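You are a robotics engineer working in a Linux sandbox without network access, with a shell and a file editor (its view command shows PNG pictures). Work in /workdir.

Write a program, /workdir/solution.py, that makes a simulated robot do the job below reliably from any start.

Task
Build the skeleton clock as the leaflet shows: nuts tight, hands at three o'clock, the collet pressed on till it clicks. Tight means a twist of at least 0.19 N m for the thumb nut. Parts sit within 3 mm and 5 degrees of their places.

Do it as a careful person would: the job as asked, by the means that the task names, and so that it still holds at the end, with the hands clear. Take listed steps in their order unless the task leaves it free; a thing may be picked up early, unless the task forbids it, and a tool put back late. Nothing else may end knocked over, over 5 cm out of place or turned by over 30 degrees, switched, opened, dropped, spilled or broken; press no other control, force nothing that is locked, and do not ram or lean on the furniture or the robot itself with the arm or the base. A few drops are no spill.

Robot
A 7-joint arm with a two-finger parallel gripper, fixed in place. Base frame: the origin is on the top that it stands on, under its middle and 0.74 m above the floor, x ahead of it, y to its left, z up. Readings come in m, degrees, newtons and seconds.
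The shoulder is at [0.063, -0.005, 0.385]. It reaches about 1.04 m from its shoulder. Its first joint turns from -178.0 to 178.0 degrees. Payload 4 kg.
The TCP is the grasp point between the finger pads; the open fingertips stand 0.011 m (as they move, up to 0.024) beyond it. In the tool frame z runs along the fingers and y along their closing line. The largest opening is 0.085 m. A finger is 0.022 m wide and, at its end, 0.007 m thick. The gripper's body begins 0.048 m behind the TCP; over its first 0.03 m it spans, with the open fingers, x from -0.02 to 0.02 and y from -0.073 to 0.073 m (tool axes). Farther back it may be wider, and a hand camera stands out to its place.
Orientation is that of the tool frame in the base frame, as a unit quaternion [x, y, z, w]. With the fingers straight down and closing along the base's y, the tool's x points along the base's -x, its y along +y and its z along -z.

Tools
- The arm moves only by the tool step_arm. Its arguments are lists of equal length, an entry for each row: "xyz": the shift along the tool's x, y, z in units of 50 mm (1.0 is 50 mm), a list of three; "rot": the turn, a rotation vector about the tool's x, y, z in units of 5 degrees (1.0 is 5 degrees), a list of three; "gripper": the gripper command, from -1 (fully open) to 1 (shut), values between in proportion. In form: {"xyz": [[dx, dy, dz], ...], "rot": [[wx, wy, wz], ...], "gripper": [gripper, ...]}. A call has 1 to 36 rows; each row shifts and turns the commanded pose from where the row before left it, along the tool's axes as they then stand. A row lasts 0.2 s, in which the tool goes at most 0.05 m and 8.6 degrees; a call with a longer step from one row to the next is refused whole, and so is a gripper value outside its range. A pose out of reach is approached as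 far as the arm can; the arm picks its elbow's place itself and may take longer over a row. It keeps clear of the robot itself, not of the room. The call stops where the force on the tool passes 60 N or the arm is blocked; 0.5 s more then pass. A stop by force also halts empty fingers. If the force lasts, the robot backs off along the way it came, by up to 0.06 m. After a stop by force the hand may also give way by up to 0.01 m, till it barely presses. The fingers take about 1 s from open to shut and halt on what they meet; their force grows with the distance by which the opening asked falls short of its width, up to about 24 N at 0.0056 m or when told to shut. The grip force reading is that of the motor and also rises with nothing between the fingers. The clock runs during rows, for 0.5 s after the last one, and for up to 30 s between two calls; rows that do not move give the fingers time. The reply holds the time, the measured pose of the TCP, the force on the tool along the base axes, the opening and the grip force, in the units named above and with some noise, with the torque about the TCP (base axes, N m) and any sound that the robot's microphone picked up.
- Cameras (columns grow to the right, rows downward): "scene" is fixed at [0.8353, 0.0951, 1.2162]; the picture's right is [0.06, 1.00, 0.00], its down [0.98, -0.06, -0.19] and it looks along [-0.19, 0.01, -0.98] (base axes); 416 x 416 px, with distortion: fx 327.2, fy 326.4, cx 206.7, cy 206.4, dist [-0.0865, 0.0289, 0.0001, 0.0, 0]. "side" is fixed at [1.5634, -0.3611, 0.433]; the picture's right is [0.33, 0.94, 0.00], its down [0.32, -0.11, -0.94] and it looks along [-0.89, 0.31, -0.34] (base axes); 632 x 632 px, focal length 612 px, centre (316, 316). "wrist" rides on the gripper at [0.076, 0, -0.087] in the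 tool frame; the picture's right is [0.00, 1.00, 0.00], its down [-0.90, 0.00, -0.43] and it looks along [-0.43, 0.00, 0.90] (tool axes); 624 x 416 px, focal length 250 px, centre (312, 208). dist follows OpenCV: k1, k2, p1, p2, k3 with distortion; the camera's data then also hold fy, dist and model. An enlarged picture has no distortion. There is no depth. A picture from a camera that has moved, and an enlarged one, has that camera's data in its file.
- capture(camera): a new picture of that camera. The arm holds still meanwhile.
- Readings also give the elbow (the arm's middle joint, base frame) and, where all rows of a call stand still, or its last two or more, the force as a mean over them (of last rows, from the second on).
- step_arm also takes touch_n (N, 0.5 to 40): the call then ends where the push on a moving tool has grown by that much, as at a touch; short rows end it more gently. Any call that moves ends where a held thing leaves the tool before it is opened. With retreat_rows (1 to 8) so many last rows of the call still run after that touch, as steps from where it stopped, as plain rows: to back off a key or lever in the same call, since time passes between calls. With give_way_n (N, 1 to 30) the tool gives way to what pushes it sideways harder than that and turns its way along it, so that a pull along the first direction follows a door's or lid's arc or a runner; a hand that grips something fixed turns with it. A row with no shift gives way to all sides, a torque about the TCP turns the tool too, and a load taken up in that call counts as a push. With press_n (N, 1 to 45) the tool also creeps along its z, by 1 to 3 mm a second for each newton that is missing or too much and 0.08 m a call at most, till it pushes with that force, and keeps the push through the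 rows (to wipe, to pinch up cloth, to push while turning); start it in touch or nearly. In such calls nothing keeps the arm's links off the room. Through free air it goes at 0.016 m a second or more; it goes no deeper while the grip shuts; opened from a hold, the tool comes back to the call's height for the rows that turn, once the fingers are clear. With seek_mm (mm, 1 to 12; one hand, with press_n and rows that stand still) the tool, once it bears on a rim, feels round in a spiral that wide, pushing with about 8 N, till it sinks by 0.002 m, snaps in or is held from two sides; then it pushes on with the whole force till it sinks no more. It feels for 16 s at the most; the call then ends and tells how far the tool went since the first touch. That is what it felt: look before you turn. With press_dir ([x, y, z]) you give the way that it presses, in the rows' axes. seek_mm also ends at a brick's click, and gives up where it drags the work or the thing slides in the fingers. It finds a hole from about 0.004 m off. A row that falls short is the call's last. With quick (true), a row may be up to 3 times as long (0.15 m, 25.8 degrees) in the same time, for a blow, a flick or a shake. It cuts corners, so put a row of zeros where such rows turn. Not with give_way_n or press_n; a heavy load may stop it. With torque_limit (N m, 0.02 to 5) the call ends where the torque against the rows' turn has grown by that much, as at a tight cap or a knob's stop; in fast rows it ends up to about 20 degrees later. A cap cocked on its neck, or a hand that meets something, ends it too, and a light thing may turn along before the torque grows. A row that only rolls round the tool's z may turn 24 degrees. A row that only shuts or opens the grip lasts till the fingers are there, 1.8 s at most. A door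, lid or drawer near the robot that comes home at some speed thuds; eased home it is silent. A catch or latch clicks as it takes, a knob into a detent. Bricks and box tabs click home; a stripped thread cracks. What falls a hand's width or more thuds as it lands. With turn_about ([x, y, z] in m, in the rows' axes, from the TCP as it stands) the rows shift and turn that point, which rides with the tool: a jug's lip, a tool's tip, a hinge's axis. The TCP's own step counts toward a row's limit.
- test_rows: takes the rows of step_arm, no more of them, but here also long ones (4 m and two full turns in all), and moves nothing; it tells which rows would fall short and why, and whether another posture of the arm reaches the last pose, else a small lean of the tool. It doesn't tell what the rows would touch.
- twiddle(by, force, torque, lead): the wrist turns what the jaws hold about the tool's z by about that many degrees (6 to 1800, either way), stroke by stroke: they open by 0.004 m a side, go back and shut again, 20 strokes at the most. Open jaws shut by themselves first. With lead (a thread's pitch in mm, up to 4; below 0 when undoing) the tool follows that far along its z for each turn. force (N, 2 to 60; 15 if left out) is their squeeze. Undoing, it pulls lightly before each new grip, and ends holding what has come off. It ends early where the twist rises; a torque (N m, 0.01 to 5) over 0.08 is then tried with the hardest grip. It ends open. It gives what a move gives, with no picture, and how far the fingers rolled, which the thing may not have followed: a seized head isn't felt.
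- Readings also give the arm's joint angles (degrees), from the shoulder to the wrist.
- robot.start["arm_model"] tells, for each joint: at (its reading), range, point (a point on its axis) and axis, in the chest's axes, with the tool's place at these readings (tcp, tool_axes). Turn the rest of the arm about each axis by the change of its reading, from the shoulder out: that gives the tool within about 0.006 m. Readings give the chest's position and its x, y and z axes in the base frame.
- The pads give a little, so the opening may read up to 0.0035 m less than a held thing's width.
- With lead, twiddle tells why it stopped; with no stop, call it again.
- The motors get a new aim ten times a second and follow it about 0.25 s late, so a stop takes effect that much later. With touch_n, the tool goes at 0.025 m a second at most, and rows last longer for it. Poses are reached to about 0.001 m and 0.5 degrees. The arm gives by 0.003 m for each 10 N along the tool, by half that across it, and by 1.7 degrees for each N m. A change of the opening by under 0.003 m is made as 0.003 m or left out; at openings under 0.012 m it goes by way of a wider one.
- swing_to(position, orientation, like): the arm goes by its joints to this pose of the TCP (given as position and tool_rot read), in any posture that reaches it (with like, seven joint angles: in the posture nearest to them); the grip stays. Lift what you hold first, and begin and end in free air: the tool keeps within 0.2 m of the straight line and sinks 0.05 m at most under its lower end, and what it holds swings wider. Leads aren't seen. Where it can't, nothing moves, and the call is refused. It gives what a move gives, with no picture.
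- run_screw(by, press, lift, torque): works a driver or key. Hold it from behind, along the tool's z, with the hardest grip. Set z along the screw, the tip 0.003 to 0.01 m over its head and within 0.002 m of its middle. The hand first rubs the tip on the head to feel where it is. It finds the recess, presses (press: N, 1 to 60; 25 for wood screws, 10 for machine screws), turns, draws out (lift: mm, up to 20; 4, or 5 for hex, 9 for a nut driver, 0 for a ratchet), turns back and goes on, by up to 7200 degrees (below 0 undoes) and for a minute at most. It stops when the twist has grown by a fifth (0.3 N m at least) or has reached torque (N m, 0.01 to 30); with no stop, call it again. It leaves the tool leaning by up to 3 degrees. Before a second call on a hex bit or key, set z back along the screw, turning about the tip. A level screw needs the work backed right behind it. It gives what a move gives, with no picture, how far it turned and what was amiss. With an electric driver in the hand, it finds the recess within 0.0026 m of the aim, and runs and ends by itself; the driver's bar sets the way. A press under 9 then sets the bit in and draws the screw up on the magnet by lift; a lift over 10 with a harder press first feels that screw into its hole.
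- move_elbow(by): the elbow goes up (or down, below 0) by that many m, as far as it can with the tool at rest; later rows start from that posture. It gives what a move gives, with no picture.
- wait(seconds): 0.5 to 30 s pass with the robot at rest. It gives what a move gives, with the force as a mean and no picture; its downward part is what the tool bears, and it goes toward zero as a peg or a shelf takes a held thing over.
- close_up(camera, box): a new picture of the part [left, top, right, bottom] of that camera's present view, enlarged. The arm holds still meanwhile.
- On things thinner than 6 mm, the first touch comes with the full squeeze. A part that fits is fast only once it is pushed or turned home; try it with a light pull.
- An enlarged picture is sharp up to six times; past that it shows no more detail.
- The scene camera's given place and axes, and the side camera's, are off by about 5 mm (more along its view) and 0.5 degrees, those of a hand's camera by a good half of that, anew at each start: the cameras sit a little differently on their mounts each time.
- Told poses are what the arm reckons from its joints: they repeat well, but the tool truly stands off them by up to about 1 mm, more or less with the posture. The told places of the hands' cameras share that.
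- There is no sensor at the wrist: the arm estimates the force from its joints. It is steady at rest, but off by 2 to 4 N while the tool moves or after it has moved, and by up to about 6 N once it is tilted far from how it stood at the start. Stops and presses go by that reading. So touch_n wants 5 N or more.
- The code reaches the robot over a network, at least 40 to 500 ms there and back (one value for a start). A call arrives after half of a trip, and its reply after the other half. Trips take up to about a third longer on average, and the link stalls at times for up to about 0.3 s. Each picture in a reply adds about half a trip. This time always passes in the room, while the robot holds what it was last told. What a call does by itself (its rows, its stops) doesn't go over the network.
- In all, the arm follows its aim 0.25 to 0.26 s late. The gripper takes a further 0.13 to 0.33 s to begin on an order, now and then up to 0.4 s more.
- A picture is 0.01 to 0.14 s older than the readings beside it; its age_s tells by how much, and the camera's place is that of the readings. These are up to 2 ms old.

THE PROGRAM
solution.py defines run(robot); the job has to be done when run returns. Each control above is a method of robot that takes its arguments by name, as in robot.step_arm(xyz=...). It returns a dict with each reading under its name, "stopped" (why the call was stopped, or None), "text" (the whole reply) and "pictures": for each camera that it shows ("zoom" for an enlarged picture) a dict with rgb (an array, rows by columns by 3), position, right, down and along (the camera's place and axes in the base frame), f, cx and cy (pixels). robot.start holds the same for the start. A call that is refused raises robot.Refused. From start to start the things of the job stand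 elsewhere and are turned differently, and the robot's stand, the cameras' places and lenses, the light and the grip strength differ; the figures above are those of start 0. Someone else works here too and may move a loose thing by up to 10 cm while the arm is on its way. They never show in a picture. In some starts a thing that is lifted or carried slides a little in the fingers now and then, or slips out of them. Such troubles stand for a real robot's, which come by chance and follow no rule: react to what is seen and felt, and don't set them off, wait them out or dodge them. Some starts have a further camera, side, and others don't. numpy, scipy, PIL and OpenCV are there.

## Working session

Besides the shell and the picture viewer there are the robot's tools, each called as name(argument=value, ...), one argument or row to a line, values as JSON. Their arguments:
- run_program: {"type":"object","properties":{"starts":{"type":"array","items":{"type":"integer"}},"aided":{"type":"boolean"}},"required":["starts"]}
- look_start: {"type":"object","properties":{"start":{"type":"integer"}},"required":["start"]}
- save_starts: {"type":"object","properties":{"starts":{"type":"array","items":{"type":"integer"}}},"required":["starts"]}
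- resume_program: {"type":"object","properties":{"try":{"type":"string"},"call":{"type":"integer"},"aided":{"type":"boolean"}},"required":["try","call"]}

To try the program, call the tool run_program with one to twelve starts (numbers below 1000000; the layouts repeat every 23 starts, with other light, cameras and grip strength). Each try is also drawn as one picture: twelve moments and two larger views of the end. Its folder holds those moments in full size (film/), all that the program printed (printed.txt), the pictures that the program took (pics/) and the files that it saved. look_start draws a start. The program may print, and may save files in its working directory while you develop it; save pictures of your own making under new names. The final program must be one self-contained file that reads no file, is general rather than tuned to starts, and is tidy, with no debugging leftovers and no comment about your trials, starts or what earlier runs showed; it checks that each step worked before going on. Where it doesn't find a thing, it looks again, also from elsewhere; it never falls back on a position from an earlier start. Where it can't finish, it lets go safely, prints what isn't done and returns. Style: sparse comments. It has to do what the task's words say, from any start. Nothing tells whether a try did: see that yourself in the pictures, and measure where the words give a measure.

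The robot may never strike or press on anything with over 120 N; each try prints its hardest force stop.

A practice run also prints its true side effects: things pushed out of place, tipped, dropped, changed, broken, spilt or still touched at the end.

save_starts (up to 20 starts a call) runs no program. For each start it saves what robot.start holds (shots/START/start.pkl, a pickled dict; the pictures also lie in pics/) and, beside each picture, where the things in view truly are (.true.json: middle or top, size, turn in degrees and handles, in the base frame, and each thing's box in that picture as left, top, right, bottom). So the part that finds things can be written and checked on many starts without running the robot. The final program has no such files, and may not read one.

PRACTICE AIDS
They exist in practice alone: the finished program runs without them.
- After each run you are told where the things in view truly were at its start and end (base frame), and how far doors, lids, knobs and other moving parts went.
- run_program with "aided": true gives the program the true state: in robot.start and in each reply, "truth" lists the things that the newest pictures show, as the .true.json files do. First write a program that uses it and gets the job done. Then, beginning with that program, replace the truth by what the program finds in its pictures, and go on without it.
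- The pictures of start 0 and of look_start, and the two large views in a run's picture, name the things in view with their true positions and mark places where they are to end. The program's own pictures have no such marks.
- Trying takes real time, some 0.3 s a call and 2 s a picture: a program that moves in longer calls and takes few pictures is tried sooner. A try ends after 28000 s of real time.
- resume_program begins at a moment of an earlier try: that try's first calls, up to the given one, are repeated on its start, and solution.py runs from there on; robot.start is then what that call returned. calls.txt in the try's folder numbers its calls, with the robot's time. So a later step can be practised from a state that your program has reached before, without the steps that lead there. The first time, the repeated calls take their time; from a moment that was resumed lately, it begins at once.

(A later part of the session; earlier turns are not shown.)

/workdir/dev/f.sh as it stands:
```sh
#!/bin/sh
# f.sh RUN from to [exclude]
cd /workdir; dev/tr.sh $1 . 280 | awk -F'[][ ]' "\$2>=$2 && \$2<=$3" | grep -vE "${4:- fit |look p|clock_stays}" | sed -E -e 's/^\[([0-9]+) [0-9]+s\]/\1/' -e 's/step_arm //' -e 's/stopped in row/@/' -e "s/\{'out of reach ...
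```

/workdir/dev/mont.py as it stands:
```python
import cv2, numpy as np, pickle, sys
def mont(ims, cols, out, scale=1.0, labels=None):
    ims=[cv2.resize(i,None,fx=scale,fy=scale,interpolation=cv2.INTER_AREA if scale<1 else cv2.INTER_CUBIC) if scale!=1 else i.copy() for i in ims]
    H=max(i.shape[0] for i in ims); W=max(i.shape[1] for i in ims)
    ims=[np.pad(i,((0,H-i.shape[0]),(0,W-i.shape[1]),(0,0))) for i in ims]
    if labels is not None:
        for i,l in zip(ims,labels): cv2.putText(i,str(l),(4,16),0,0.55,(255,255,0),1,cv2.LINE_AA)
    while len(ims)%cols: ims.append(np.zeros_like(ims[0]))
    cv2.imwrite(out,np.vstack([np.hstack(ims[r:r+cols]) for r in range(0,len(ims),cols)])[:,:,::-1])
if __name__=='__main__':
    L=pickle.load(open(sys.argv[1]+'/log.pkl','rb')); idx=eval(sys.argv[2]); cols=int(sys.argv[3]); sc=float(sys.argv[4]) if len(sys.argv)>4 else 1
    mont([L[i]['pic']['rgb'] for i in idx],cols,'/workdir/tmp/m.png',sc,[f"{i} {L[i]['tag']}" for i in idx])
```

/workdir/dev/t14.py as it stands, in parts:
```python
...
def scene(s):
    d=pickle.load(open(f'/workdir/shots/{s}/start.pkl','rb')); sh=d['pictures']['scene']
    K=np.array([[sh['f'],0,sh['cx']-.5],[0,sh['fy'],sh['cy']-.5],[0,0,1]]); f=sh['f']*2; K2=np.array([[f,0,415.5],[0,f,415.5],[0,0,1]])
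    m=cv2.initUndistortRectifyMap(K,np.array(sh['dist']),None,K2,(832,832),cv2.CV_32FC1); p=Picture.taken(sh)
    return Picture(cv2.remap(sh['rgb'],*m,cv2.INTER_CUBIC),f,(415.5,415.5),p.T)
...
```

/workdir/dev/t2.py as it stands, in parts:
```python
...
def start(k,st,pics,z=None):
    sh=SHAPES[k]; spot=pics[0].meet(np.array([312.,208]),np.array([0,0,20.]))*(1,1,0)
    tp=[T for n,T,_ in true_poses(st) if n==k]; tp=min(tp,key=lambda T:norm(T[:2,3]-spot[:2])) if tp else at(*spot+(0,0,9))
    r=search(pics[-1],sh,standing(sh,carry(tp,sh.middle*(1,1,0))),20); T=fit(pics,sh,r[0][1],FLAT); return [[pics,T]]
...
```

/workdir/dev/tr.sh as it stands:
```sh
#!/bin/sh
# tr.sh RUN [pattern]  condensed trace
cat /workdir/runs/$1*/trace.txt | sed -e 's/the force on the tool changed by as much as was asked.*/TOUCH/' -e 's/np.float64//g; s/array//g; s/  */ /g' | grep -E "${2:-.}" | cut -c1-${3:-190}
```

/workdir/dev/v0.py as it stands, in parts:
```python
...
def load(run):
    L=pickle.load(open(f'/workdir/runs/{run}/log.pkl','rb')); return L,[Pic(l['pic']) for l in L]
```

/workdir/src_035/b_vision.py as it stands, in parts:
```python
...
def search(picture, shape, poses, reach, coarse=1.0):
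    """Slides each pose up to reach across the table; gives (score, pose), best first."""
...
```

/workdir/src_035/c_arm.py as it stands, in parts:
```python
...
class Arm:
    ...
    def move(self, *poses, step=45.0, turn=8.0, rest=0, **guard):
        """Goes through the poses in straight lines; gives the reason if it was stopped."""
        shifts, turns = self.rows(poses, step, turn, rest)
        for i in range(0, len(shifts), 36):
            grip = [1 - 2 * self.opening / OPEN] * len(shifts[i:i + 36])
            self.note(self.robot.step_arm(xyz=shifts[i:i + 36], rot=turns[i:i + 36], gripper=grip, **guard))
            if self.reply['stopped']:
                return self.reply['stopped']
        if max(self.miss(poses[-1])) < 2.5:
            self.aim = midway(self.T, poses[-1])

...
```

View /workdir/tmp/m.png

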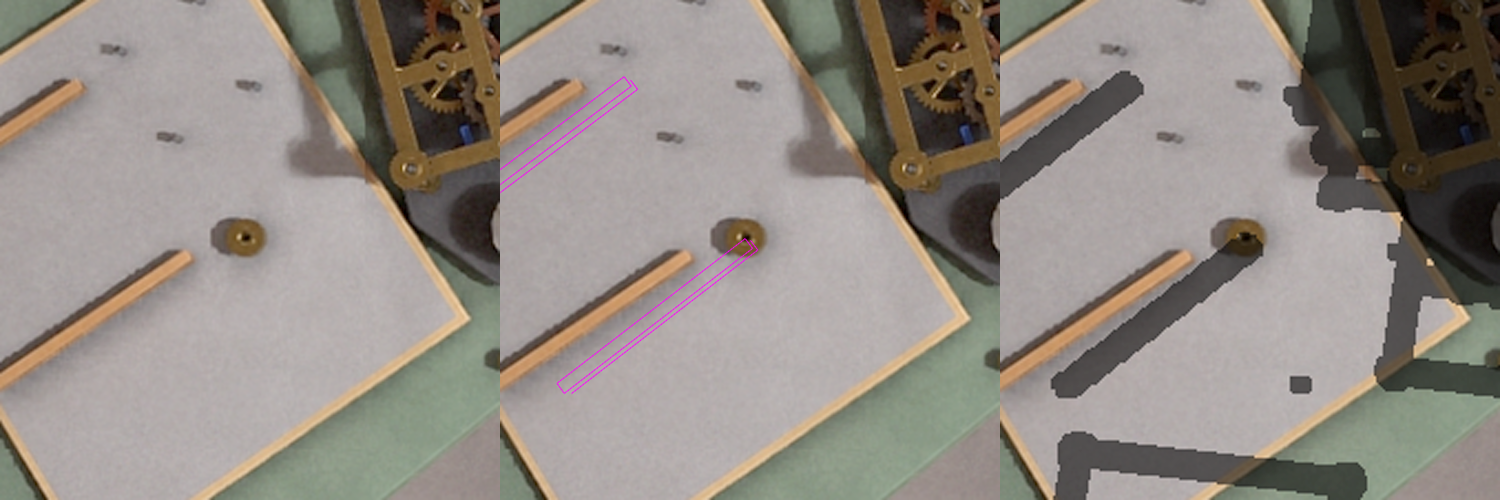

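```bash
cd /workdir && for r in runs/02[0-9]_* runs/03[0-9]_*; do [ -f $r/trace.txt ] && grep -hE "gauged (plate|ring).*(SLID|UNSURE)|(plate|ring) slipped" $r/trace.txt | sed "s#^#$(basename $r) #" | cut -c1-130; done; echo; for r in runs/03[25]_*; do echo -n "$(basename $r) "; grep -hE "grasp .*hold at" $r/trace.txt >/dev/null; awk '/STEP plate/{f=1} f&&/ grasp /{print; exit}' $r/trace.txt | cut -c1-170; done; grep -n "THIRD\b\|^STUDS\|^TRAY" src/a_shapes.py | head; grep -n "def plate" -A22 src/a_shapes.py
```

```text
025_start23 [215 424s] gauged plate [0.1 0.2 0.4] [-8.7 -0.2 -0.1] 1.03 SLID 
025_start23 [231 469s] gauged plate [-0.1  0.1  0. ] [-8.4 -0.1 -0.2] 1.03 SLID 
027_start23 [209 438s] gauged plate [0.1 0.1 0.4] [-8.5  0.  -0.1] 1.04 SLID 
027_start38 [416 1019s] SETBACK the ring slipped out
030_start19 [266 521s] SETBACK the plate slipped out
030_start45 [270 690s] SETBACK the ring slipped out
032_start101 [215 418s] SETBACK the plate slipped out
033_start100 [463 1428s] SETBACK the ring slipped out
033_start101 [299 650s] SETBACK the plate slipped out
033_start101 [474 1215s] SETBACK the ring slipped out
033_start103 [496 1452s] SETBACK the ring slipped out
033_start104 [421 1076s] SETBACK the ring slipped out
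034_start105 [247 537s] SETBACK the plate slipped out
034_start105 [339 974s] SETBACK the ring slipped out
034_start106 [208 386s] SETBACK the plate slipped out
034_start106 [387 1216s] SETBACK the ring slipped out
034_start106 [397 1232s] SETBACK the ring slipped out
034_start107 [227 496s] SETBACK the plate slipped out
034_start107 [354 982s] SETBACK the ring slipped out
034_start108 [218 434s] SETBACK the plate slipped out
035_start110 [394 1634s] gauged ring [-0.1  0.1  0.3] [ 0.3 -3.3  0.3] 1.07 SLID 
035_start115 [210 506s] SETBACK the plate slipped out
035_start115 [237 620s] SETBACK the plate slipped out
035_start115 [259 720s] SETBACK the plate slipped out
035_start115 [284 810s] SETBACK the plate slipped out
035_start115 [417 1405s] gauged plate [ 0.1  0.1 -5. ] [-0.1 20.3 -0.7] 0.50 SLID 

032_start100 [201 509s] grasp 0.2s cost 1.7 [-51.7 350.2  43.2   6.6   0.   -0. ] -> [ -8.7 531.9  86.6 -34.2   0.    0. ] hold at [-0.  -0.  -4.5] 
032_start101 [207 401s] grasp 0.2s cost 2.0 [-57.6 407.6  43.2  12.8   0.   -0. ] -> [-16.7 527.8  85.7 -28.6   0.    0. ] hold at [ 0.   0.  -4.5] 
032_start102 032_start103 [235 556s] grasp 0.3s cost 11.2 [-53.6 350.8  43.2   9.5   0.   -0. ] -> [ -5.  437.5  86.5 150.8   0.    0. ] hold at [ 0.   0.  -4.5] 
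032_start104 [217 448s] grasp 0.1s cost 1.7 [-52.9 300.9  43.2   7.9   0.   -0. ] -> [ -5.9 492.4  86.6 -20.9   0.   -0. ] hold at [-0.   0.  -4.5] 
032_start105 [209 446s] grasp 0.2s cost 3.6 [-51.6 349.5  43.2   6.5   0.   -0. ] -> [ -8.6 502.2  85.6 -36.5   0.    0. ] hold at [-0.   0.  -4.5] 
032_start106 [234 465s] grasp 0.2s cost 2.5 [-52.4 351.9  43.2   6.8   0.   -0. ] -> [ -9.7 494.1  85.5 -45.4   0.1   0. ] hold at [-0.   0.  -4.5] 
032_start107 [225 536s] grasp 0.1s cost 2.5 [-35.2 353.8  43.2 -10.    0.   -0. ] -> [ -0.5 569.2  85.7 -44.6   0.   -0. ] hold at [ 0.   0.  -4.5] 
032_start108 [221 463s] grasp 0.2s cost 1.8 [-51.6 348.2  43.2   6.5   0.   -0. ] -> [ -9.2 502.4  84.8 -34.1   0.   -0. ] hold at [-0.  -0.  -4.5] 
032_start109 [252 564s] grasp 0.2s cost 4.6 [-18.8 674.8  43.2  64.    0.   -0. ] -> [ 10.1 482.3  86.7  35.6   0.   -0. ] hold at [-0.  -0.  -4.5] 
035_start110 [217 437s] grasp 0.7s cost 8.0 [-50.8 400.   43.2   5.6   0.   -0. ] -> [ -8.6 515.3  86.1 126.3  -0.   -0. ] hold at [ 0.   0.  -4.5] 
035_start111 [269 760s] grasp 0.3s cost 1.9 [-51.8 344.8  43.2   7.4   0.   -0. ] -> [-11.7 485.4  85.9 -33.4   0.    0. ] hold at [ 0.  -0.  -4.5] 
035_start112 [198 408s] grasp 0.3s cost 2.2 [-57.7 408.   43.2  12.8   0.   -0. ] -> [-12.7 538.1  86.7 -33.4   0.    0. ] hold at [-0.   0.  -4.5] 
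035_start113 [187 374s] grasp 0.3s cost 1.9 [-58.1 404.3  43.2  12.8   0.   -0. ] -> [-20.3 556.3  86.8 -19.6   0.    0. ] hold at [-0.  -0.  -4.5] 
035_start114 [201 370s] grasp 0.2s cost 2.1 [-43.3 347.5  43.2  -1.8   0.   -0. ] -> [ -6.5 518.6  85.6 -40.7   0.    0. ] hold at [-0.   0.  -4.5] 
035_start115 [196 459s] grasp 1.2s cost 15.6 [-25.2 725.   43.1 -19.8   5.   -0. ] -> [ -5.1 510.2  86.3 135.    5.   -0. ] hold at [-0.  -0.  -4.5] 
035_start116 035_start117 [210 403s] grasp 0.2s cost 2.2 [-59.4 378.1  43.2  17.2   0.   -0. ] -> [-18.  462.7  85.9 -28.    0.    0. ] hold at [ 0.  -0.  -4.5] 
242:STUDS = [(-58, 90), (58, 90), (-58, -80), (58, -80)]
243:CENTRE, BARREL, THIRD, ESCAPE, ANCHOR, POST = (0, 0), (0, -44), (23.8, 30.6), (0, 54.8), (0, 90), (0, 140)
245:TRAY, GEAR_PERIOD = np.array([140, 160]), 72
263:    for spot, top in ((CENTRE, 108), (BARREL, 77), (THIRD, 71), (ESCAPE, 71), (ANCHOR, 71), (POST, 68)):
313:    for spot in (CENTRE, BARREL, THIRD, ESCAPE, ANCHOR):
309:def plate_shape():
310-    s = Shape(3.3, BRASS, pitch=2.0)
311-    for spot in STUDS:
312-        s.lathe(washer(4.1, 9, 0, 4), spot, 3.4)
313-    for spot in (CENTRE, BARREL, THIRD, ESCAPE, ANCHOR):
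314-        s.lathe(washer(2.8, 8.5, 0, 4), spot, 2.6)
315-    a, b, c, d = STUDS
316-    for ends in ((a, b), (c, d), (a, c), (b, d)):
317-        s.bar(*ends, 5.6, 0, 4)
318-    return s.bar((0, -80), ANCHOR, 6, 0, 4).bar((0, 30.6), (58, 30.6), 6, 0, 4).finish()
319-
320-
321-def pillar_shape():
322-    half = [(4.2, 0), (7.9, 0), (7.9, 5.1), (6.4, 5.3), (6.4, 19.8), (7.9, 24)]
323-    s = Shape(1.0, BRASS, period=0).lathe(half + [(r, 48 - z) for r, z in half[-2::-1]], bore=3.35)
324-    s.edges = s.edges[np.abs(flat(s.edges) - 6.4) > 0.1]
325-    return s.finish()
326-
327-
328-def nut_shape():
329-    foot, top = [(3.1, 1), (4.1, 0), (6.1, 0), (6.7, 0.6)], [(6.1, 11.7), (4.1, 11.7), (3.1, 10.7)]
330-    profile = foot + washer(6.7, 12.4, 3, 11.1) + top
331-    return Shape(1.0, BRASS, period=0, pitch=1.0).lathe(profile, bore=3.1).finish()
```

```bash
cd /workdir && grep -hE "swing_to" runs/0[23]*/trace.txt | grep -v REFUSED | cut -c1-260 | sed -E "s/\{'position.*\]\} /… /" | head -20; echo; grep -lE "swing_to" runs/0[23]*/trace.txt; echo; grep -E "force on the tool passed|was blocked" runs/0[23]*/trace.txt | grep -v twiddle | sed -E -e 's#runs/##' -e 's#/trace.txt##' -e 's/step_arm //' | cut -c1-190 | head -40
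```

```text
[371 767s]     swing_to 0 … [600.4   9.2 380. 
[306 714s]     swing_to 0 … [599.  -35.1 
[6 19s]     swing_to 0 … [598.6 -35.6 379.8
[54 267s]     swing_to 0 … [ 407.  -413.9
[108 253s]     swing_to 0 … [ 407.  -413.
[115 311s]     swing_to 0 … [ 406.7 -413.
[110 259s]     swing_to 0 … [ 407.3 -413.
[302 846s]     swing_to 0 … [407.1 414.1 380.
[420 1119s]     swing_to 0 … [ 554.3 -217.
[458 1381s]     swing_to 0 … [ 581.2 -140.
[496 1645s]     swing_to 0 … [ 517.4 -286.
[346 1241s]     swing_to 0 … [597.5 -52.3
[386 1491s]     swing_to 0 … [ 581.6 -139.6  38
[418 1712s]     swing_to 0 … [599.9   7.  3
[209 436s]     swing_to 0 … [599.4  32.9 379.
[217 452s]     swing_to 0 … [599.7  20.3 379
[476 1304s]     swing_to 0 … [ 406.8 -413
[131 365s]     swing_to 0 … [ 407.1 -413.
[110 291s]     swing_to 0 … [ 407.  -413.
[111 256s]     swing_to 0 … [584.4 128.9 379.9] 

runs/022_start17/trace.txt
runs/025_start23/trace.txt
runs/025_start33/trace.txt
runs/026_start47/trace.txt
runs/027_start36/trace.txt
runs/027_start57/trace.txt
runs/027_start58/trace.txt
runs/028_start37/trace.txt
runs/028_start44/trace.txt
runs/028_start70/trace.txt
runs/029_start16/trace.txt
runs/030_start16/trace.txt
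runs/031_start34/trace.txt
runs/031_start36/trace.txt
runs/032_start103/trace.txt
runs/032_start104/trace.txt
runs/033_start103/trace.txt
runs/035_start116/trace.txt

035_start111:[230 646s]     32  [ 181.2 -460.2   91.6] F [3.7 1.  0.3] w 11.7 [-127   64  -51  120  -70  -15  145] stopped in row 18: the arm was blocked (upper arm on something outside); th
035_start115:[207 496s]     12  [610.8 -31.4 173.3] F [-0.6 -1.7 -0.6] w 16.8 [-31  53 -44  86  35  51 109] stopped in row 12: the arm was blocked; the commanded pose is now the measured one
035_start116:[188 486s]     36  [597.1 384.9 199.8] F [ -6.7   4.1 -39.5] w 38.4 [ 96  81  69 108   7 -12 -86] stopped in row 36: the force on the tool passed its limit at 81 N (the readings
```

```bash
cd /workdir && dev/f.sh 035_start111 205 262 'fit |clock_stays|look p' 190 | sed "s/{'stops.*//"; ls shots | head -3; python3 -c "
import pickle,glob
s=pickle.load(open(glob.glob('shots/*/start.pkl')[0],'rb')); import pprint; pprint.pprint(s['arm_model'],width=200); print(s['joint angles'],s['position'],s['chest position'])"
```

```text
205 10 T [759.2 23.3 34.4] F [-0.1 -0.7 0.2] w 19.2 [ 2 79 0 34 0 67 -8] 
206 3 [758.9 22.7 34.7] F [ 0.6 -0.5 0.6] w 19.2 [ 2 78 0 36 0 66 -7] 
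207 1 [758.9 22.7 34.8] F [ 0.6 -0.5 0.8] w 12.0 [ 2 78 0 36 0 66 -7] 
208 3 [759.3 22.6 57.5] F [ 0.2 -0.2 -0.8] w 12.0 [ 2 76 0 36 0 68 -7] 
209 36 [ 292.5 -330.7 125.6] F [1. 0.8 0.2] w 11.7 [-48 38 10 115 -14 28 -9] 
210 16 [ 143.5 -420.9 60.3] F [1. 0.7 2. ] w 11.7 [-71 49 12 111 -24 23 -7] 
211 gauged anchor [ 0.3 0.1 -0. ] [-0.4 -0.6 0.2] 0.57 
212 3 [ 143.9 -420.6 51.2] F [-0.9 -1.5 1.1] w 11.7 [-72 50 10 112 -25 20 -6] 
213 16 T [ 143.8 -420.4 25.5] F [-1.2 0.8 1.1] w 11.7 [-73 53 9 111 -25 17 -5] @ 9: TOUCH
214 10 T [ 143.9 -420.4 25.5] F [-0.3 0.5 1.7] w 11.7 [-73 53 9 111 -25 17 -5] @ 3: TOUCH
214 release at [-520.2 18.7 5.9]
215 1 [ 143.8 -420.4 25.4] F [-0.3 0.2 0.7] w 19.5 [-73 53 9 111 -25 17 -5] 
216 8 [ 143.9 -419.7 85.6] F [-1.1 0.8 1.7] w 19.5 [-70 45 13 112 -23 25 -7] 
216 STEP anchor cpu 239
217 8 [ 235. -427.8 122.3] F [-0.5 -1.2 0.9] w 60.0 [-56 44 19 104 -22 36 -21] 
219 10 [ 104.7 -342.5 113.8] F [ 0.2 -0.6 1.7] w 60.0 [-68 38 20 126 -34 21 -22] 
220 identified 24s anchor [ 138.5 -436.7 5.4] lean 90 0.90 2
220 grasp 3.9s cost 71.1 [-76.3 398.2 28.2 148.6 -20. -0. ] -> [-75. 533.5 52.3 -31.2 70. -0. ] hold at [-0. 0. -0.5] ASIDE
221 32 [ 160.1 -370.2 76.2] F [ 0.4 -0.9 0.9] w 32.1 [-33 54 44 135 54 -23 76] 
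222 grasp 4.5s cost 67.8 [-76.3 398.2 28.2 148.7 -20. -0. ] -> [-75. 533.5 52.2 -31.2 70.1 -0. ] hold at [-0. 0. -0.5] ASIDE
223 3 [ 157.9 -375.8 57.4] F [-0.2 -1.9 2.5] w 18.9 [-33 58 44 134 52 -27 77] 
224 3 [ 159.3 -376.2 58.5] F [ 0.8 -2. 1.4] w 18.9 [-33 57 44 134 52 -26 77] 
225 3 [ 158.2 -375.8 57.7] F [ 1.2 -2.7 1.2] w 18.9 [-33 58 44 134 52 -27 77] 
226 8 T [ 154.8 -386.9 28.5] F [ 0.2 -0.6 1.1] w 18.9 [-34 64 44 132 48 -31 79] 
227 1 [ 155. -386.8 28.4] F [ 0.2 -0.6 1.2] w 11.7 [-34 64 44 132 48 -31 79] 
228 3 [ 154.1 -386.4 50.3] F [ 0. -1.6 -0.9] w 11.7 [-35 59 44 133 52 -28 78] 
229 move_elbow 0 {'by': 0.2} [ 154.6 -386.6 50.1] F [-0.9 0.3 1.5] w 11.7 [-55 51 15 132 -5 -17 142] OOR 'row 1'}
230 32 [ 181.2 -460.2 91.6] F [3.7 1. 0.3] w 11.7 [-127 64 -51 120 -70 -15 145] @ 18: the arm was blocked (upper arm on something outside); the commanded pose is now the measured one {'the u
231 3 [ 177.9 -501. 139.3] F [ 1.5 0.9 -0.3] w 11.7 [-104 45 -16 113 -68 18 129] {'the upper arm leant on something, up to 23 N': '', 'hardest press of base, trunk or arm so far': '54 N', 's
232 30 [ 407.7 -412.5 379.5] F [-0.2 0.7 -0.3] w 11.7 [-26 37 47 67 -26 85 19] {'hardest press of base, trunk or arm so far': '54 N', 'stops so far': 1}
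233 move_elbow 0 {'by': 0.2} [ 408. -413.1 379.5] F [ 1.3 -0.1 0.9] w 11.7 [-35 34 28 67 -15 82 11] OOR 'row 1', 'hardest press of base, trunk or arm so far': '54 N', 'stops so far': 1}
234 36 [ 198.9 -515.1 86.2] F [-0.5 -0.6 -0.9] w 11.7 [ -3 97 56 122 -31 -25 -75] {'hardest press of base, trunk or arm so far': '54 N', 'stops so far': 1}
235 3 [ 198.7 -515.1 86.6] F [-0.7 -0.5 -1.1] w 11.7 [ -3 97 56 122 -31 -25 -75] {'hardest press of base, trunk or arm so far': '54 N', 'stops so far': 1}
236 gauged anchor [-0.1 0.3 0.1] [ 0.1 -0.2 0.9] 0.67 
237 3 [ 199.2 -514.5 76.4] F [-1.7 -0.2 0. ] w 11.7 [ -2 99 55 121 -33 -23 -75] {'hardest press of base, trunk or arm so far': '54 N', 'stops so far': 1}
238 16 T [ 199.9 -514.6 52.4] F [-1.3 0.2 -0.6] w 11.7 [ -1 103 54 118 -36 -22 -75] @ 9: TOUCH
239 10 T [ 199.5 -514.5 52.3] F [-1.2 0.4 -0.3] w 11.7 [ -1 103 54 118 -36 -22 -75] @ 3: TOUCH
239 release at [-552.7 -90.3 1. ]
240 1 [ 199.5 -514.5 52.2] F [-1.1 0.3 -1.2] w 19.2 [ -1 103 54 118 -36 -22 -75] {'hardest press of base, trunk or arm so far': '54 N', 'stops so far': 1}
241 7 [ 213.3 -468.5 68.8] F [-0.5 -0.8 -2.5] w 19.2 [ 6 101 53 123 -38 -19 -75] {'hardest press of base, trunk or arm so far': '54 N', 'stops so far': 1}
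241 STEP anchor cpu 272
242 move_elbow 0 {'by': 0.2} [ 213.8 -468.7 69.3] F [-0.1 0.5 -0.3] w 19.2 [-35 79 4 122 -64 -74 -21] OOR 'row 1', 'hardest press of base, trunk or arm so far': '54 N', 'stops so far': 1}
243 16 [ 269.6 -494.3 133.9] F [ 1.3 -0.5 0.4] w 60.0 [-54 50 23 87 -23 48 10] {'hardest press of base, trunk or arm so far': '54 N', 'stops so far': 1}
245 10 [ 113.5 -490.2 124.2] F [-0.3 -1. 3.6] w 60.0 [-67 48 28 97 -31 43 4] {'hardest press of base, trunk or arm so far': '54 N', 'stops so far': 1}
246 identified 16s anchor [ 192.5 -536.5 -0. ] lean 0 1.06 2
246 grasp 1.9s cost 12.3 [-76.1 552.6 60.2 -60. 0. -0. ] -> [ -2.8 396.6 76.9 79.5 0. -0. ] hold at [ 0. -0. -4.5] 
247 10 [ 193.2 -536.1 96.5] F [0.6 1.3 1.9] w 32.1 [-57 57 35 85 -39 50 -31] {'hardest press of base, trunk or arm so far': '54 N', 'stops so far': 1}
248 grasp 2.0s cost 11.7 [-76.1 552.5 60.2 -60. 0. -0. ] -> [ -2.8 396.6 76.9 79.7 0. -0. ] hold at [-0. -0. -4.5] 
249 3 [ 193. -535.9 77.6] F [ 0.4 -0.6 1.7] w 19.2 [-57 59 34 85 -40 48 -30] {'hardest press of base, trunk or arm so far': '54 N', 'stops so far': 1}
250 5 T [ 193. -535.8 60. ] F [-0.8 0. 0.5] w 19.2 [-58 61 33 85 -41 47 -30] {'hardest press of base, trunk or arm so far': '54 N', 'stops so far': 1}
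251 3 [ 192.9 -535.6 59.8] F [-0.8 0.1 0.5] w 19.2 [-58 61 33 85 -41 47 -30] {'hardest press of base, trunk or arm so far': '54 N', 'stops so far': 1}
252 3 [ 192.9 -535.7 59.9] F [-0.5 -0.2 0.5] w 19.2 [-58 61 33 85 -41 47 -30] {'hardest press of base, trunk or arm so far': '54 N', 'stops so far': 1}
253 1 [ 192.9 -535.6 59.8] F [-0.7 -0.1 0.6] w 11.7 [-58 61 33 85 -41 47 -30] {'hardest press of base, trunk or arm so far': '54 N', 'stops so far': 1}
254 3 [ 193.3 -536.3 82.2] F [-0.7 -1.2 0.8] w 11.7 [-57 59 34 84 -40 49 -31] {'hardest press of base, trunk or arm so far': '54 N', 'stops so far': 1}
255 move_elbow 0 {'by': 0.2} [ 192.9 -536.7 82.2] F [-1.9 -0.8 0.4] w 11.7 [-69 55 13 84 -16 43 -48] OOR 'row 1', 'hardest press of base, trunk or arm so far': '54 N', 'stops so far': 1}
256 36 [449.3 -94.2 158.2] F [-0.3 -1.4 0.8] w 11.7 [-35 38 -31 113 32 38 28] {'hardest press of base, trunk or arm so far': '54 N', 'stops so far': 1}
257 10 [456.8 -18.6 148.6] F [ 0.7 -0.1 1.6] w 11.7 [-29 42 -38 114 41 39 41] {'hardest press of base, trunk or arm so far': '54 N', 'stops so far': 1}
259 gauged anchor [ 0.1 0.3 -0.3] [ 0.3 -0. -0.5] 0.88 
260 4 [456.4 -18.5 132.9] F [-1.9 0.4 0.6] w 11.7 [-28 43 -36 115 44 36 39] {'hardest press of base, trunk or arm so far': '54 N', 'stops so far': 1}
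261 3 [456. -19.3 132.6] F [-0.3 0.9 1.5] w 11.7 [-28 43 -36 115 43 35 39] {'hardest press of base, trunk or arm so far': '54 N', 'stops so far': 1}
262 3 [455.9 -19.3 133.7] F [-0.4 1.9 2.2] w 11.7 [-27 43 -36 116 44 35 38] {'hardest press of base, trunk or arm so far': '54 N', 'stops so far': 1}
0
1
10
{'at': [-43.04, 45.6, -86.29, 90.96, 45.52, 86.62, 135.02],
 'axis': [[0.0, 0.0, 1.0], [0.6826, 0.7308, 0.0], [-0.5222, 0.4877, -0.6996], [-0.466, 0.5239, 0.713], [-0.7054, -0.7064, 0.058], [-0.7076, 0.7066, 0.001], [0.0001, -0.0013, 1.0]],
 'point': [[0.06, 0.0, -0.1283], [0.0563, -0.0039, 0.0], [0.1618, -0.1112, 0.1472], [0.2687, -0.2105, 0.299], [0.4128, -0.0599, 0.2914], [0.4874, 0.0151, 0.2853], [0.4872, 0.0154, 0.1178]],
 'range': [[-175.0, 175.0], [-126.0, 126.0], [-175.0, 175.0], [2.0, 145.0], [-175.0, 175.0], [-117.0, 117.0], [-175.0, 175.0]],
 'slides': [False, False, False, False, False, False, False],
 'tcp': [0.4872, 0.0156, -0.0242],
 'tool_axes': [[-1.0, -0.0011, 0.0], [-0.0011, 1.0, 0.0013], [-0.0001, 0.0013, -1.0]]}
[-43.0, 45.6, -86.3, 91.0, 45.5, 86.6, 135.0] [0.4872, 0.0156, 0.3606] [0.0, 0.0001, 0.3848]
```

```bash
cd /workdir && python3 - <<'E'
import re,glob
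# every call that ended with the elbow far aside or wrist bend negative
n=0
for f in sorted(glob.glob('runs/03[0-5]*/trace.txt')+glob.glob('runs/02[6-9]*/trace.txt')):
    g=None; worst=None
    for l in open(f):
        if ' grasp ' in l and 'hold at' in l: g=re.sub(r'\s+',' ',l[l.index('['+'' ,5):].strip())[:100]
        m=re.search(r'step_arm +\d+ .*? w [\d.]+ \[([-\d ]+)\]',l)
        if m:
            q=[int(x) for x in m[1].split()]
            if abs(q[2])>48 or abs(q[4])>85 :
                if not worst or worst[0]!=g: print(f[5:17],l[:12].strip(),q,g); worst=(g,)
E
```

```text
026_start47/ [2 6s]     s [129, -59, 53, 95, 50, 118, 175] None
027_start23/ [264 559s] [24, 47, 51, 105, -47, 52, -91] [ 38.9 262.4 38.2 6.1 0. -0. ] -> [ -7.5 453.5 97. -132.5 -0.1 -0. ] hold at [-0. 0. -4.5]
027_start24/ [205 452s] [56, 95, 70, 83, -20, 34, -89] [ -6.8 709.3 33.3 -43.3 -5. 5. ] -> [ -4.7 613.3 39.1 -61.1 62.7 0. ] hold at [-0. -0. -7.] ASIDE
027_start24/ [264 584s] [-39, 49, -51, 109, 52, 49, 102] [-51.6 348.9 43.2 6.8 0. -0. ] -> [ -6.3 421.1 86.7 149. -0. -0. ] hold at [ 0. 0. -4.5]
027_start24/ [354 768s] [35, 61, 51, 80, -22, 63, -97] [ 11.5 828.9 37.3 16.6 25. -0. ] -> [ -7.5 443. 117.5 -138.4 25. -0. ] hold at [-6. -0. -3.]
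027_start25/ [283 729s] [57, 38, 55, 140, -12, 1, -54] [ 3.4 628. 51.1 47. -30. -9. ] -> [ -8.5 357.4 75.2 -45.6 33. 0. ] hold at [ 0. -0. -3.]
027_start36/ [95 216s] [16, 87, 60, 126, -51, 19, -66] [-29.9 202.2 28.7 -14.1 -35. -0. ] -> [-70.2 357. 43.5 -62.9 55. -0. ] hold at [ 6. -0. -3.] ASIDE
027_start36/ [106 240s] [-19, 44, 67, 68, 141, -92, -152] [-73. 367. 47.3 -15. 0. -0. ] -> [ -7.6 583.9 62.4 -5.6 0. -0. ] hold at [ -0. 0. -14.]
027_start38/ [354 873s] [-29, 56, -51, 84, 24, 63, 95] [ 14.3 807.4 70.2 -30.1 20. -0. ] -> [ 8.2 494.5 77.2 108. 20. -0. ] hold at [-3. 0. -3.]
027_start41/ [301 627s] [-33, 77, -59, 46, 38, 100, 136] [ -1.2 841.6 28.4 -29.6 30. -0. ] -> [-10.7 534. 108.6 152.7 30. -0. ] hold at [-7. -0. -2.]
027_start41/ [324 673s] [33, 80, 73, 53, -36, 78, -85] [ 7.9 854.5 38.4 31.7 35. -0. ] -> [ -10. 535.4 117.7 -147.7 35. -0. ] hold at [-7. -0. -2.]
027_start57/ [101 262s] [18, 97, 64, 124, -54, 28, -68] [-41.5 194.5 29.5 -1.6 -30. -0. ] -> [-74.8 352.2 41.6 -63.1 60.1 -0. ] hold at [ 6. -0. -3.] ASIDE
027_start57/ [113 292s] [-19, 44, 68, 68, 140, -92, -152] [-77.8 362.9 47.3 -15. 0. -0. ] -> [ -8.6 360.4 63. 1.6 -0. 0. ] hold at [ 0. 0. -14.]
027_start57/ [207 512s] [-65, 56, -57, 107, 24, 26, 55] [ 12.3 896.9 61.5 0. 35. -0. ] -> [-10. 502.9 77.6 57.4 35. 0. ] hold at [-6. 0. -3.]
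027_start57/ [335 837s] [33, 58, 50, 87, -22, 65, -109] [ 10.8 826.8 38.3 31.7 25. -0. ] -> [ -5.9 459.9 117.4 -120.8 25. -0. ] hold at [-6. 0. -3.]
027_start58/ [97 219s] [21, 101, 67, 124, -59, 32, -63] [-25.3 150.6 29.1 -19.3 -30. -0. ] -> [-73. 355.8 41.6 -63. 60.2 0. ] hold at [ 6. -0. -3.] ASIDE
027_start58/ [108 243s] [-19, 44, 69, 68, 139, -92, -151] [-75.9 366.4 47.1 -15. 0. -0. ] -> [ -2.4 568.4 62.3 4.7 0. -0. ] hold at [ 0. 0. -14.]
028_start28/ [244 594s] [-7, 74, 64, 107, -46, 21, -45] [ -6.9 698.4 60.2 -15. 0. -0. ] -> [ -9. 469.4 75.9 14.1 0. 0. ] hold at [ 0. 0. -4.5]
028_start37/ [388 1328s] [-18, 54, -52, 90, 53, 58, -59] [ 45.7 623.2 26.3 88.8 0. -0. ] -> [ 55.8 612.5 26.5 0.4 0. -0. ] hold at [ 0. 0. -4.5] ASIDE
028_start44/ [413 1100s] [10, 49, 50, 112, -54, 45, -158] [-35.6 454.1 35.6 15. 0. -0. ] -> [-22.6 431.9 94.3 7.1 0.1 0. ] hold at [ 0. -0. -4.5]
028_start44/ [446 1359s] [24, 91, 107, 96, -89, 107, -175] [-35.4 516.5 35.3 15. 0. -0. ] -> [ -9.2 479.5 94.5 8.9 0.1 0. ] hold at [-0. 0. -4.5]
028_start44/ [491 1631s] [-2, 56, 104, 57, -66, 118, -175] [-42. 471.7 35.8 15. 0. -0. ] -> [-27.5 596.3 94.5 5.5 0.1 0.1] hold at [ 0. -0. -4.5]
028_start70/ [232 466s] [-40, 50, -52, 109, 52, 50, 102] [-51.6 349.9 42.3 6.6 0. -0. ] -> [ -6.3 422.6 85.7 148.9 -0.1 0. ] hold at [-0. -0. -4.5]
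028_start70/ [341 1227s] [35, 98, 116, 111, -88, 118, -175] [-35.6 405.9 35.3 -15. 0. -0. ] -> [ 4.8 410.7 94.3 12.2 -0. -0. ] hold at [ 0. -0. -4.5]
028_start70/ [375 1473s] [29, 91, 121, 118, -75, 117, -176] [-36.4 549.8 26.5 -0. 0. -0. ] -> [ -9.6 343.6 94.3 -4.2 0. -0. ] hold at [ 0. 0. -4.5]
028_start70/ [411 1694s] [25, 42, 50, 128, -59, 37, -146] [ -9.6 343.5 94.6 15. 0. -0. ] -> [ -9.6 343.6 94.1 -7.6 -0. 0. ] hold at [ 0. 0. -4.5]
028_start70/ [468 1823s] [41, 61, 53, 85, -18, 55, -88] [ 11.4 829.1 37.1 31.7 30. -0. ] -> [ -7.3 444.6 117.3 -123.8 30. -0. ] hold at [-7. -0. -2.]
029_start16/ [201 405s] [-40, 74, -61, 145, -42, -78, 56] [ 14.5 878.9 61.1 -0. 35. -0. ] -> [ -3.4 434.3 77.1 -1.7 35. -0. ] hold at [-6. 0. -3.]
029_start16/ [207 419s] [-22, 43, -56, 65, -145, -88, 156] [ 9.8 701.3 69.2 -45.5 0. -0. ] -> [ -0.4 415.4 77.1 -33.7 0. -0. ] hold at [ 0. -0. -4.5]
029_start27/ [364 996s] [-42, 73, -67, 76, 40, 87, 119] [ 10.1 813.8 37.9 -29.4 30. -0. ] -> [ -4.8 435.7 107.7 146. 30. -0.1] hold at [-7. 0. -2.]
029_start27/ [389 1045s] [41, 66, 65, 78, -40, 69, -83] [ 14.4 820.4 37.1 16.6 20. -0. ] -> [ -4.3 432.9 116.7 -152.6 19.9 -0.1] hold at [-6. -0. -3.]
029_start6/t [307 890s] [30, 57, 56, 92, -33, 70, -122] [ 9.5 816.6 36.9 14.4 20. -0. ] -> [ -6.3 424.3 107.1 -149.2 20. 0. ] hold at [-6. -0. -3.]
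030_start16/ [212 421s] [-10, 76, -54, 36, -127, -82, 170] [ 14.5 878.8 60.9 -0. 35. -0. ] -> [ -3.4 434.4 76.8 -1.7 35. -0. ] hold at [-6. 0. -3.]
030_start16/ [215 428s] [-28, 56, -87, 64, -122, -102, 144] [ 9.8 701.7 69.2 -0.5 0. -0. ] -> [ -0.4 415.5 76.8 11.2 -0. -0. ] hold at [ 0. 0. -4.5]
030_start34/ [329 1057s] [-46, 38, 50, 134, 1, 8, -70] [ 12.3 895.9 59.7 0. 40. -0. ] -> [-64.5 551.1 60.5 0. 40. 0. ] hold at [-6. 0. -3.] ASIDE
030_start45/ [300 752s] [29, 68, 56, 67, -28, 84, -119] [ 4.6 849.5 29.6 14.8 30. -0. ] -> [ -4.4 505.9 108.2 -134.3 30. 0. ] hold at [-7. 0. -2.]
031_start12/ [94 217s] [56, 60, 58, 111, -28, 11, -47] [-26. 154.9 28.2 -18.2 -45. -0. ] -> [ -0.9 553.6 63.1 -46.9 45. -0. ] hold at [ 6. -0. -3.]
031_start27/ [323 859s] [41, 68, 63, 80, -41, 66, -84] [ 14.4 820.3 37.7 16.6 20. -0. ] -> [ -3.9 435.1 117.3 -153.7 20. -0. ] hold at [-6. -0. -3.]
031_start34/ [98 234s] [2, 88, 78, 111, -43, 54, -75] [-41.1 196.1 28.9 -2. -35. -0. ] -> [-76.1 381.6 43.5 -93.2 55.1 0. ] hold at [ 6. -0. -3.] ASIDE
031_start34/ [139 338s] [-84, 64, -63, 117, 49, 37, 55] [-72.7 435. 27.5 -16.5 -45. -0. ] -> [-11.3 366.3 63.1 109.8 45.3 -0. ] hold at [ 6. -0. -3.]
031_start34/ [227 512s] [-65, 54, -50, 109, -2, 22, 82] [ 12.3 895.9 60.1 0. 40. -0. ] -> [-10. 501.7 76.6 57.8 40. -0. ] hold at [-6. -0. -3.]
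031_start34/ [249 564s] [16, 51, 50, 86, -42, 63, -42] [ 9.8 701.9 69.8 74.5 0. -0. ] -> [-10.7 538.8 77.4 -74.2 0. 0. ] hold at [-0. -0. -4.5]
031_start34/ [472 1279s] [-76, 29, 10, 138, -126, -31, 28] [-54.4 487.7 55.1 -15. 0. -0. ] -> [-12.6 585. 82.3 -1. -0. 0. ] hold at [-0. -0. -3.]
031_start36/ [120 331s] [-113, 83, -49, 145, -13, -77, 56] [-68. 445. 28. 1. 45. 5.] -> [ -9.5 592.6 62.8 -64.9 -45.2 0. ] hold at [-7. 0. -2.]
031_start36/ [134 386s] [-127, 124, -86, 145, 158, 98, -69] [-68.1 444.9 28. 1. 45. 5. ] -> [ -9.5 592.6 62.8 -64.9 -45.2 0. ] hold at [-7. -0. -2.]
031_start36/ [147 428s] [-128, 125, -86, 145, 158, 98, -69] [-68.1 445. 28. 1.1 45. 5. ] -> [ -9.5 592.2 62.7 -66. -45.3 0. ] hold at [-7. -0. -2.]
031_start36/ [160 468s] [-127, 124, -86, 145, 158, 98, -70] [-68.1 444.8 27.8 1.1 45. 5. ] -> [ -9.5 592.6 62.7 -64.9 -45.3 0. ] hold at [-7. 0. -2.]
031_start36/ [173 510s] [-127, 124, -86, 145, 158, 98, -70] [-68. 444.9 28.1 1.1 45. 5. ] -> [ -9.5 592.2 62.7 -66. -45.4 0. ] hold at [-7. -0. -2.]
031_start36/ [186 551s] [-127, 124, -85, 145, 158, 98, -70] [-68.1 444.8 27.9 1.1 45. 5. ] -> [ -9.5 591.6 62.8 -67.6 -45.2 0. ] hold at [-7. -0. -2.]
031_start36/ [199 590s] [-128, 124, -86, 145, 158, 97, -69] [-68.1 444.7 28. 1.1 45. 5. ] -> [ -9.5 592.6 62.7 -64.9 -45.3 0. ] hold at [-7. -0. -2.]
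031_start38/ [276 840s] [14, 107, 81, 83, -34, 74, -96] [-58. 454.2 28.3 -1.1 -20. -0. ] -> [-56.2 430. 52.2 -92.1 70.3 0. ] hold at [-0. 0. -0.5] ASIDE
031_start56/ [339 924s] [18, 76, 51, 49, -17, 96, -123] [ 2.1 796.7 29.8 -32.8 20. 5. ] -> [ -12.5 528.9 104.6 -127.3 42.1 0. ] hold at [-6. 0. -3.]
031_start82/ [100 224s] [27, 80, 59, 40, -16, 95, -110] [-30.1 204.1 28.6 -13.8 -45. 5. ] -> [ -5.5 590.5 62.9 -109.6 45.2 0. ] hold at [ 7. 0. -2.]
032_start103 [95 240s] [6, 83, 73, 118, -40, 49, -79] [-41.6 195.4 29.1 -1.6 -35. -0. ] -> [-77.3 329.8 43.5 -93.7 55. -0. ] hold at [ 6. 0. -3.] ASIDE
032_start103 [200 478s] [-64, 56, -56, 106, 19, 28, 61] [ 12.3 896.1 61.7 -0. 35. -0. ] -> [-10. 502.1 77.5 60.6 35. 0. ] hold at [-6. -0. -3.]
032_start103 [245 584s] [-36, 49, -49, 106, 48, 49, 108] [-53.6 350.7 43.2 9.5 0. -0. ] -> [ -5. 437.5 86.5 150.8 -0.1 0. ] hold at [-0. -0. -4.5]
032_start103 [445 1768s] [35, 60, 55, 87, -25, 67, -106] [ 10.8 826.1 38.1 31.7 25. -0. ] -> [ -6. 458.7 117.2 -120.8 25. -0. ] hold at [-6. 0. -3.]
032_start104 [94 210s] [54, 56, 54, 114, -23, 3, -45] [-26.3 155.9 27.3 -18.2 -45. -0. ] -> [ -1.2 553.5 63.4 -41.7 45. -0. ] hold at [ 6. -0. -3.]
032_start104 [107 234s] [-12, 44, -42, 99, -144, -51, 126] [ 21.7 535.4 63.7 -15. 0. -0. ] -> [ -6.8 513. 71.1 -13.6 0. -0. ] hold at [ 0. 0. -10.]
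032_start104 [326 1247s] [28, 44, 54, 124, -57, 43, -169] [-26.8 454. 35.7 15. 0. -0. ] -> [ -8.1 367.6 95.2 -15.4 0. -0.1] hold at [ 0. -0. -4.5]
032_start105 [95 222s] [51, 66, 62, 99, -20, 27, -64] [-29.8 204.4 26.8 -14.2 -45. -0. ] -> [ -5.8 572.7 62.3 -57.8 45.7 0. ] hold at [ 6. 0. -3.]
032_start105 [176 384s] [4, 31, -12, 135, 110, 32, -150] [ 16.6 879.2 60.5 -0. 35. -0. ] -> [ -2.3 436.2 76.6 -28.5 35. -0. ] hold at [-6. 0. -3.]
032_start106 [294 768s] [31, 44, 49, 122, -54, 38, -148] [-28.5 421.4 35.1 15. 0. -0. ] -> [ -3.8 376.2 93.9 -4.9 0.1 -0. ] hold at [-0. -0. -4.5]
032_start106 [534 2164s] [43, 57, 49, 98, -7, 44, -95] [ 5.5 889.9 28. 0.8 35. -0. ] -> [ -6.9 477.9 106.9 -84.9 35. 0.1] hold at [-7. -0. -2.]
032_start107 [380 1064s] [-20, 9, 56, 141, -14, 34, 32] [-59.6 323.8 45. 15. 0. -0. ] -> [ 13.6 468. 81.6 1.7 -0. -0. ] hold at [ 0. 0. -3.]
032_start108 [290 796s] [27, 46, 51, 120, -55, 43, -161] [-35.7 404.9 34.4 15. 0. -0. ] -> [ -6.9 377.4 93.3 -12.2 0. -0. ] hold at [ 0. -0. -4.5]
032_start108 [467 1763s] [39, 59, 53, 92, -17, 53, -92] [ 4.7 764.9 35.7 0.6 30. -0. ] -> [ -7.1 484.8 106.8 -95.5 30. 0. ] hold at [-7. -0. -2.]
032_start109 [218 484s] [-103, 67, -69, 122, 12, -3, 66] [ 48. 335.2 38.4 95.7 -15. -0. ] -> [-44.7 682.1 50.1 31. 75.3 0. ] hold at [-0. 0. -0.5] ASIDE
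033_start103 [91 216s] [6, 83, 73, 118, -40, 50, -79] [-41.5 195.3 28.9 -1.6 -35. -0. ] -> [-77.3 329.9 43.5 -93.7 55. -0. ] hold at [ 6. -0. -3.] ASIDE
033_start103 [316 828s] [-6, 95, 75, 115, -36, 56, -86] [-72.5 478.4 28.8 0. -20. -0. ] -> [-97.3 293.6 52.2 -93.1 70.2 0. ] hold at [ 0. -0. -0.5] ASIDE
033_start103 [365 958s] [-43, 49, -50, 111, 53, 47, 88] [-53.6 350.5 42.9 9.5 0. -0. ] -> [ -5. 437.6 86.6 150.7 -0. 0.1] hold at [-0. 0. -4.5]
033_start104 [102 205s] [55, 65, 56, 108, -25, 11, -56] [-26.4 156.2 27.2 -18. -45. -0. ] -> [ -1. 555.5 63.1 -49.8 45.1 0. ] hold at [ 6. -0. -3.]
033_start104 [605 1584s] [-26, 6, 56, 108, -5, 69, 7] [ -2.1 481.8 108.5 57.3 5. -0. ] -> [ -5. 472.5 115.3 -29.1 -2.9 0. ] hold at [-0. 0. -4.5]
034_start105 [92 205s] [50, 68, 58, 102, -22, 19, -62] [-29.7 204.5 26.8 -14.2 -45. -0. ] -> [ -5.9 571.8 62.7 -54.2 45.3 0. ] hold at [ 6. 0. -3.]
034_start106 [343 1057s] [15, 61, 49, 78, -47, 62, -166] [-15.7 577.6 26.3 -30. 0. -0. ] -> [ -9.8 575.6 94.1 -1.1 0. -0. ] hold at [ 0. 0. -4.5]
034_start106 [428 1290s] [48, 63, 59, 98, -22, 45, -82] [ 5.5 890. 27.5 0.8 35. -0. ] -> [ -6.9 477.7 107. -84.9 35. -0. ] hold at [-7. 0. -2.]
034_start107 [493 1774s] [-22, 6, 52, 108, -5, 69, 7] [ 7.9 901.9 28.9 -15. 40. -0. ] -> [ 0.9 544.5 106.7 19.2 40. -0. ] hold at [-7. -0. -2.]
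034_start108 [479 1483s] [84, 89, 94, 71, -36, 75, -75] [-22.2 460.9 26.7 24.7 10. -0. ] -> [ 31.4 596. 17.6 -91.7 59. 0. ] hold at [ 0. -0. -4.5] ASIDE
034_start108 [492 1525s] [-13, 101, -81, 44, 40, 81, 100] [ 28.6 595.3 24.2 93.1 50. -0. ] -> [ -8.4 500.4 118.4 -19.9 -36.6 0. ] hold at [-6. -0. -3.]
034_start108 [500 1553s] [-12, 92, -57, 47, 15, 74, 109] [ 28.6 596.1 26.2 91.8 50. -0. ] -> [ -9.1 499.4 117.9 -36.9 -38.7 -0. ] hold at [-7. -0. -2.]
034_start108 [502 1559s] [-11, 93, -57, 48, 15, 72, 109] [ 28.7 596. 25.8 92.2 50. -0. ] -> [ -9.1 499.7 117.4 -36.9 -40.3 -0. ] hold at [-7. -0. -2.]
035_start110 [411 1671s] [-33, 77, -60, 46, 39, 100, 136] [ -1.3 841.2 28.3 -29.6 30. -0. ] -> [-10.8 533.6 108. 152.9 30. -0. ] hold at [-7. 0. -2.]
035_start111 [230 646s] [-127, 64, -51, 120, -70, -15, 145] [-76.3 398.2 28.2 148.7 -20. -0. ] -> [-75. 533.5 52.2 -31.2 70.1 -0. ] hold at [-0. 0. -0.5] ASIDE
035_start113 [244 670s] [9, 48, 49, 110, -50, 46, -146] [-35.6 454.6 36.5 15. 0. -0. ] -> [-22.6 431.6 95.3 7.1 0.1 0. ] hold at [ 0. 0. -4.5]
035_start115 [603 2682s] [24, 51, 52, 108, -54, 49, -156] [ 10.5 460.4 26.6 -15. 0. -0. ] -> [ -7.6 447.4 94.9 -3.9 0.1 -0. ] hold at [-0. -0. -4.5]
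035_start116 [188 486s] [96, 81, 69, 108, 7, -12, -86] [ -6.7 710.4 33.3 -44.1 0. -0. ] -> [ 35.8 659.6 37.9 -30.6 67.5 0. ] hold at [ 0. -0. -7.] ASIDE
```

```bash
cd /workdir && cat > /tmp/m.py <<'E'
import cv2,glob,sys
sys.path[:0]=['/workdir/dev','/workdir/tmp']
from mont import mont
ims=[]
for s in range(23):
    f=glob.glob(f'shots/{s}/pics/*side.png') or glob.glob(f'shots/{s+23}/pics/*side.png')
    if f:
        im=cv2.resize(cv2.imread(f[0])[:,:,::-1],(320,320),interpolation=cv2.INTER_AREA); cv2.putText(im,str(s),(5,20),0,0.7,(255,0,255),2); ims.append(im)
for s in (1,19):
    im=cv2.resize(cv2.imread(glob.glob(f'shots/{s}/pics/*scene.png')[0])[:,:,::-1],(320,320),interpolation=cv2.INTER_AREA); cv2.putText(im,str(s),(5,20),0,0.7,(255,0,255),2); ims.append(im)
print(len(ims)); mont(ims,5,'tmp/m.png')
E
python3 /tmp/m.py
```

```text
25
```

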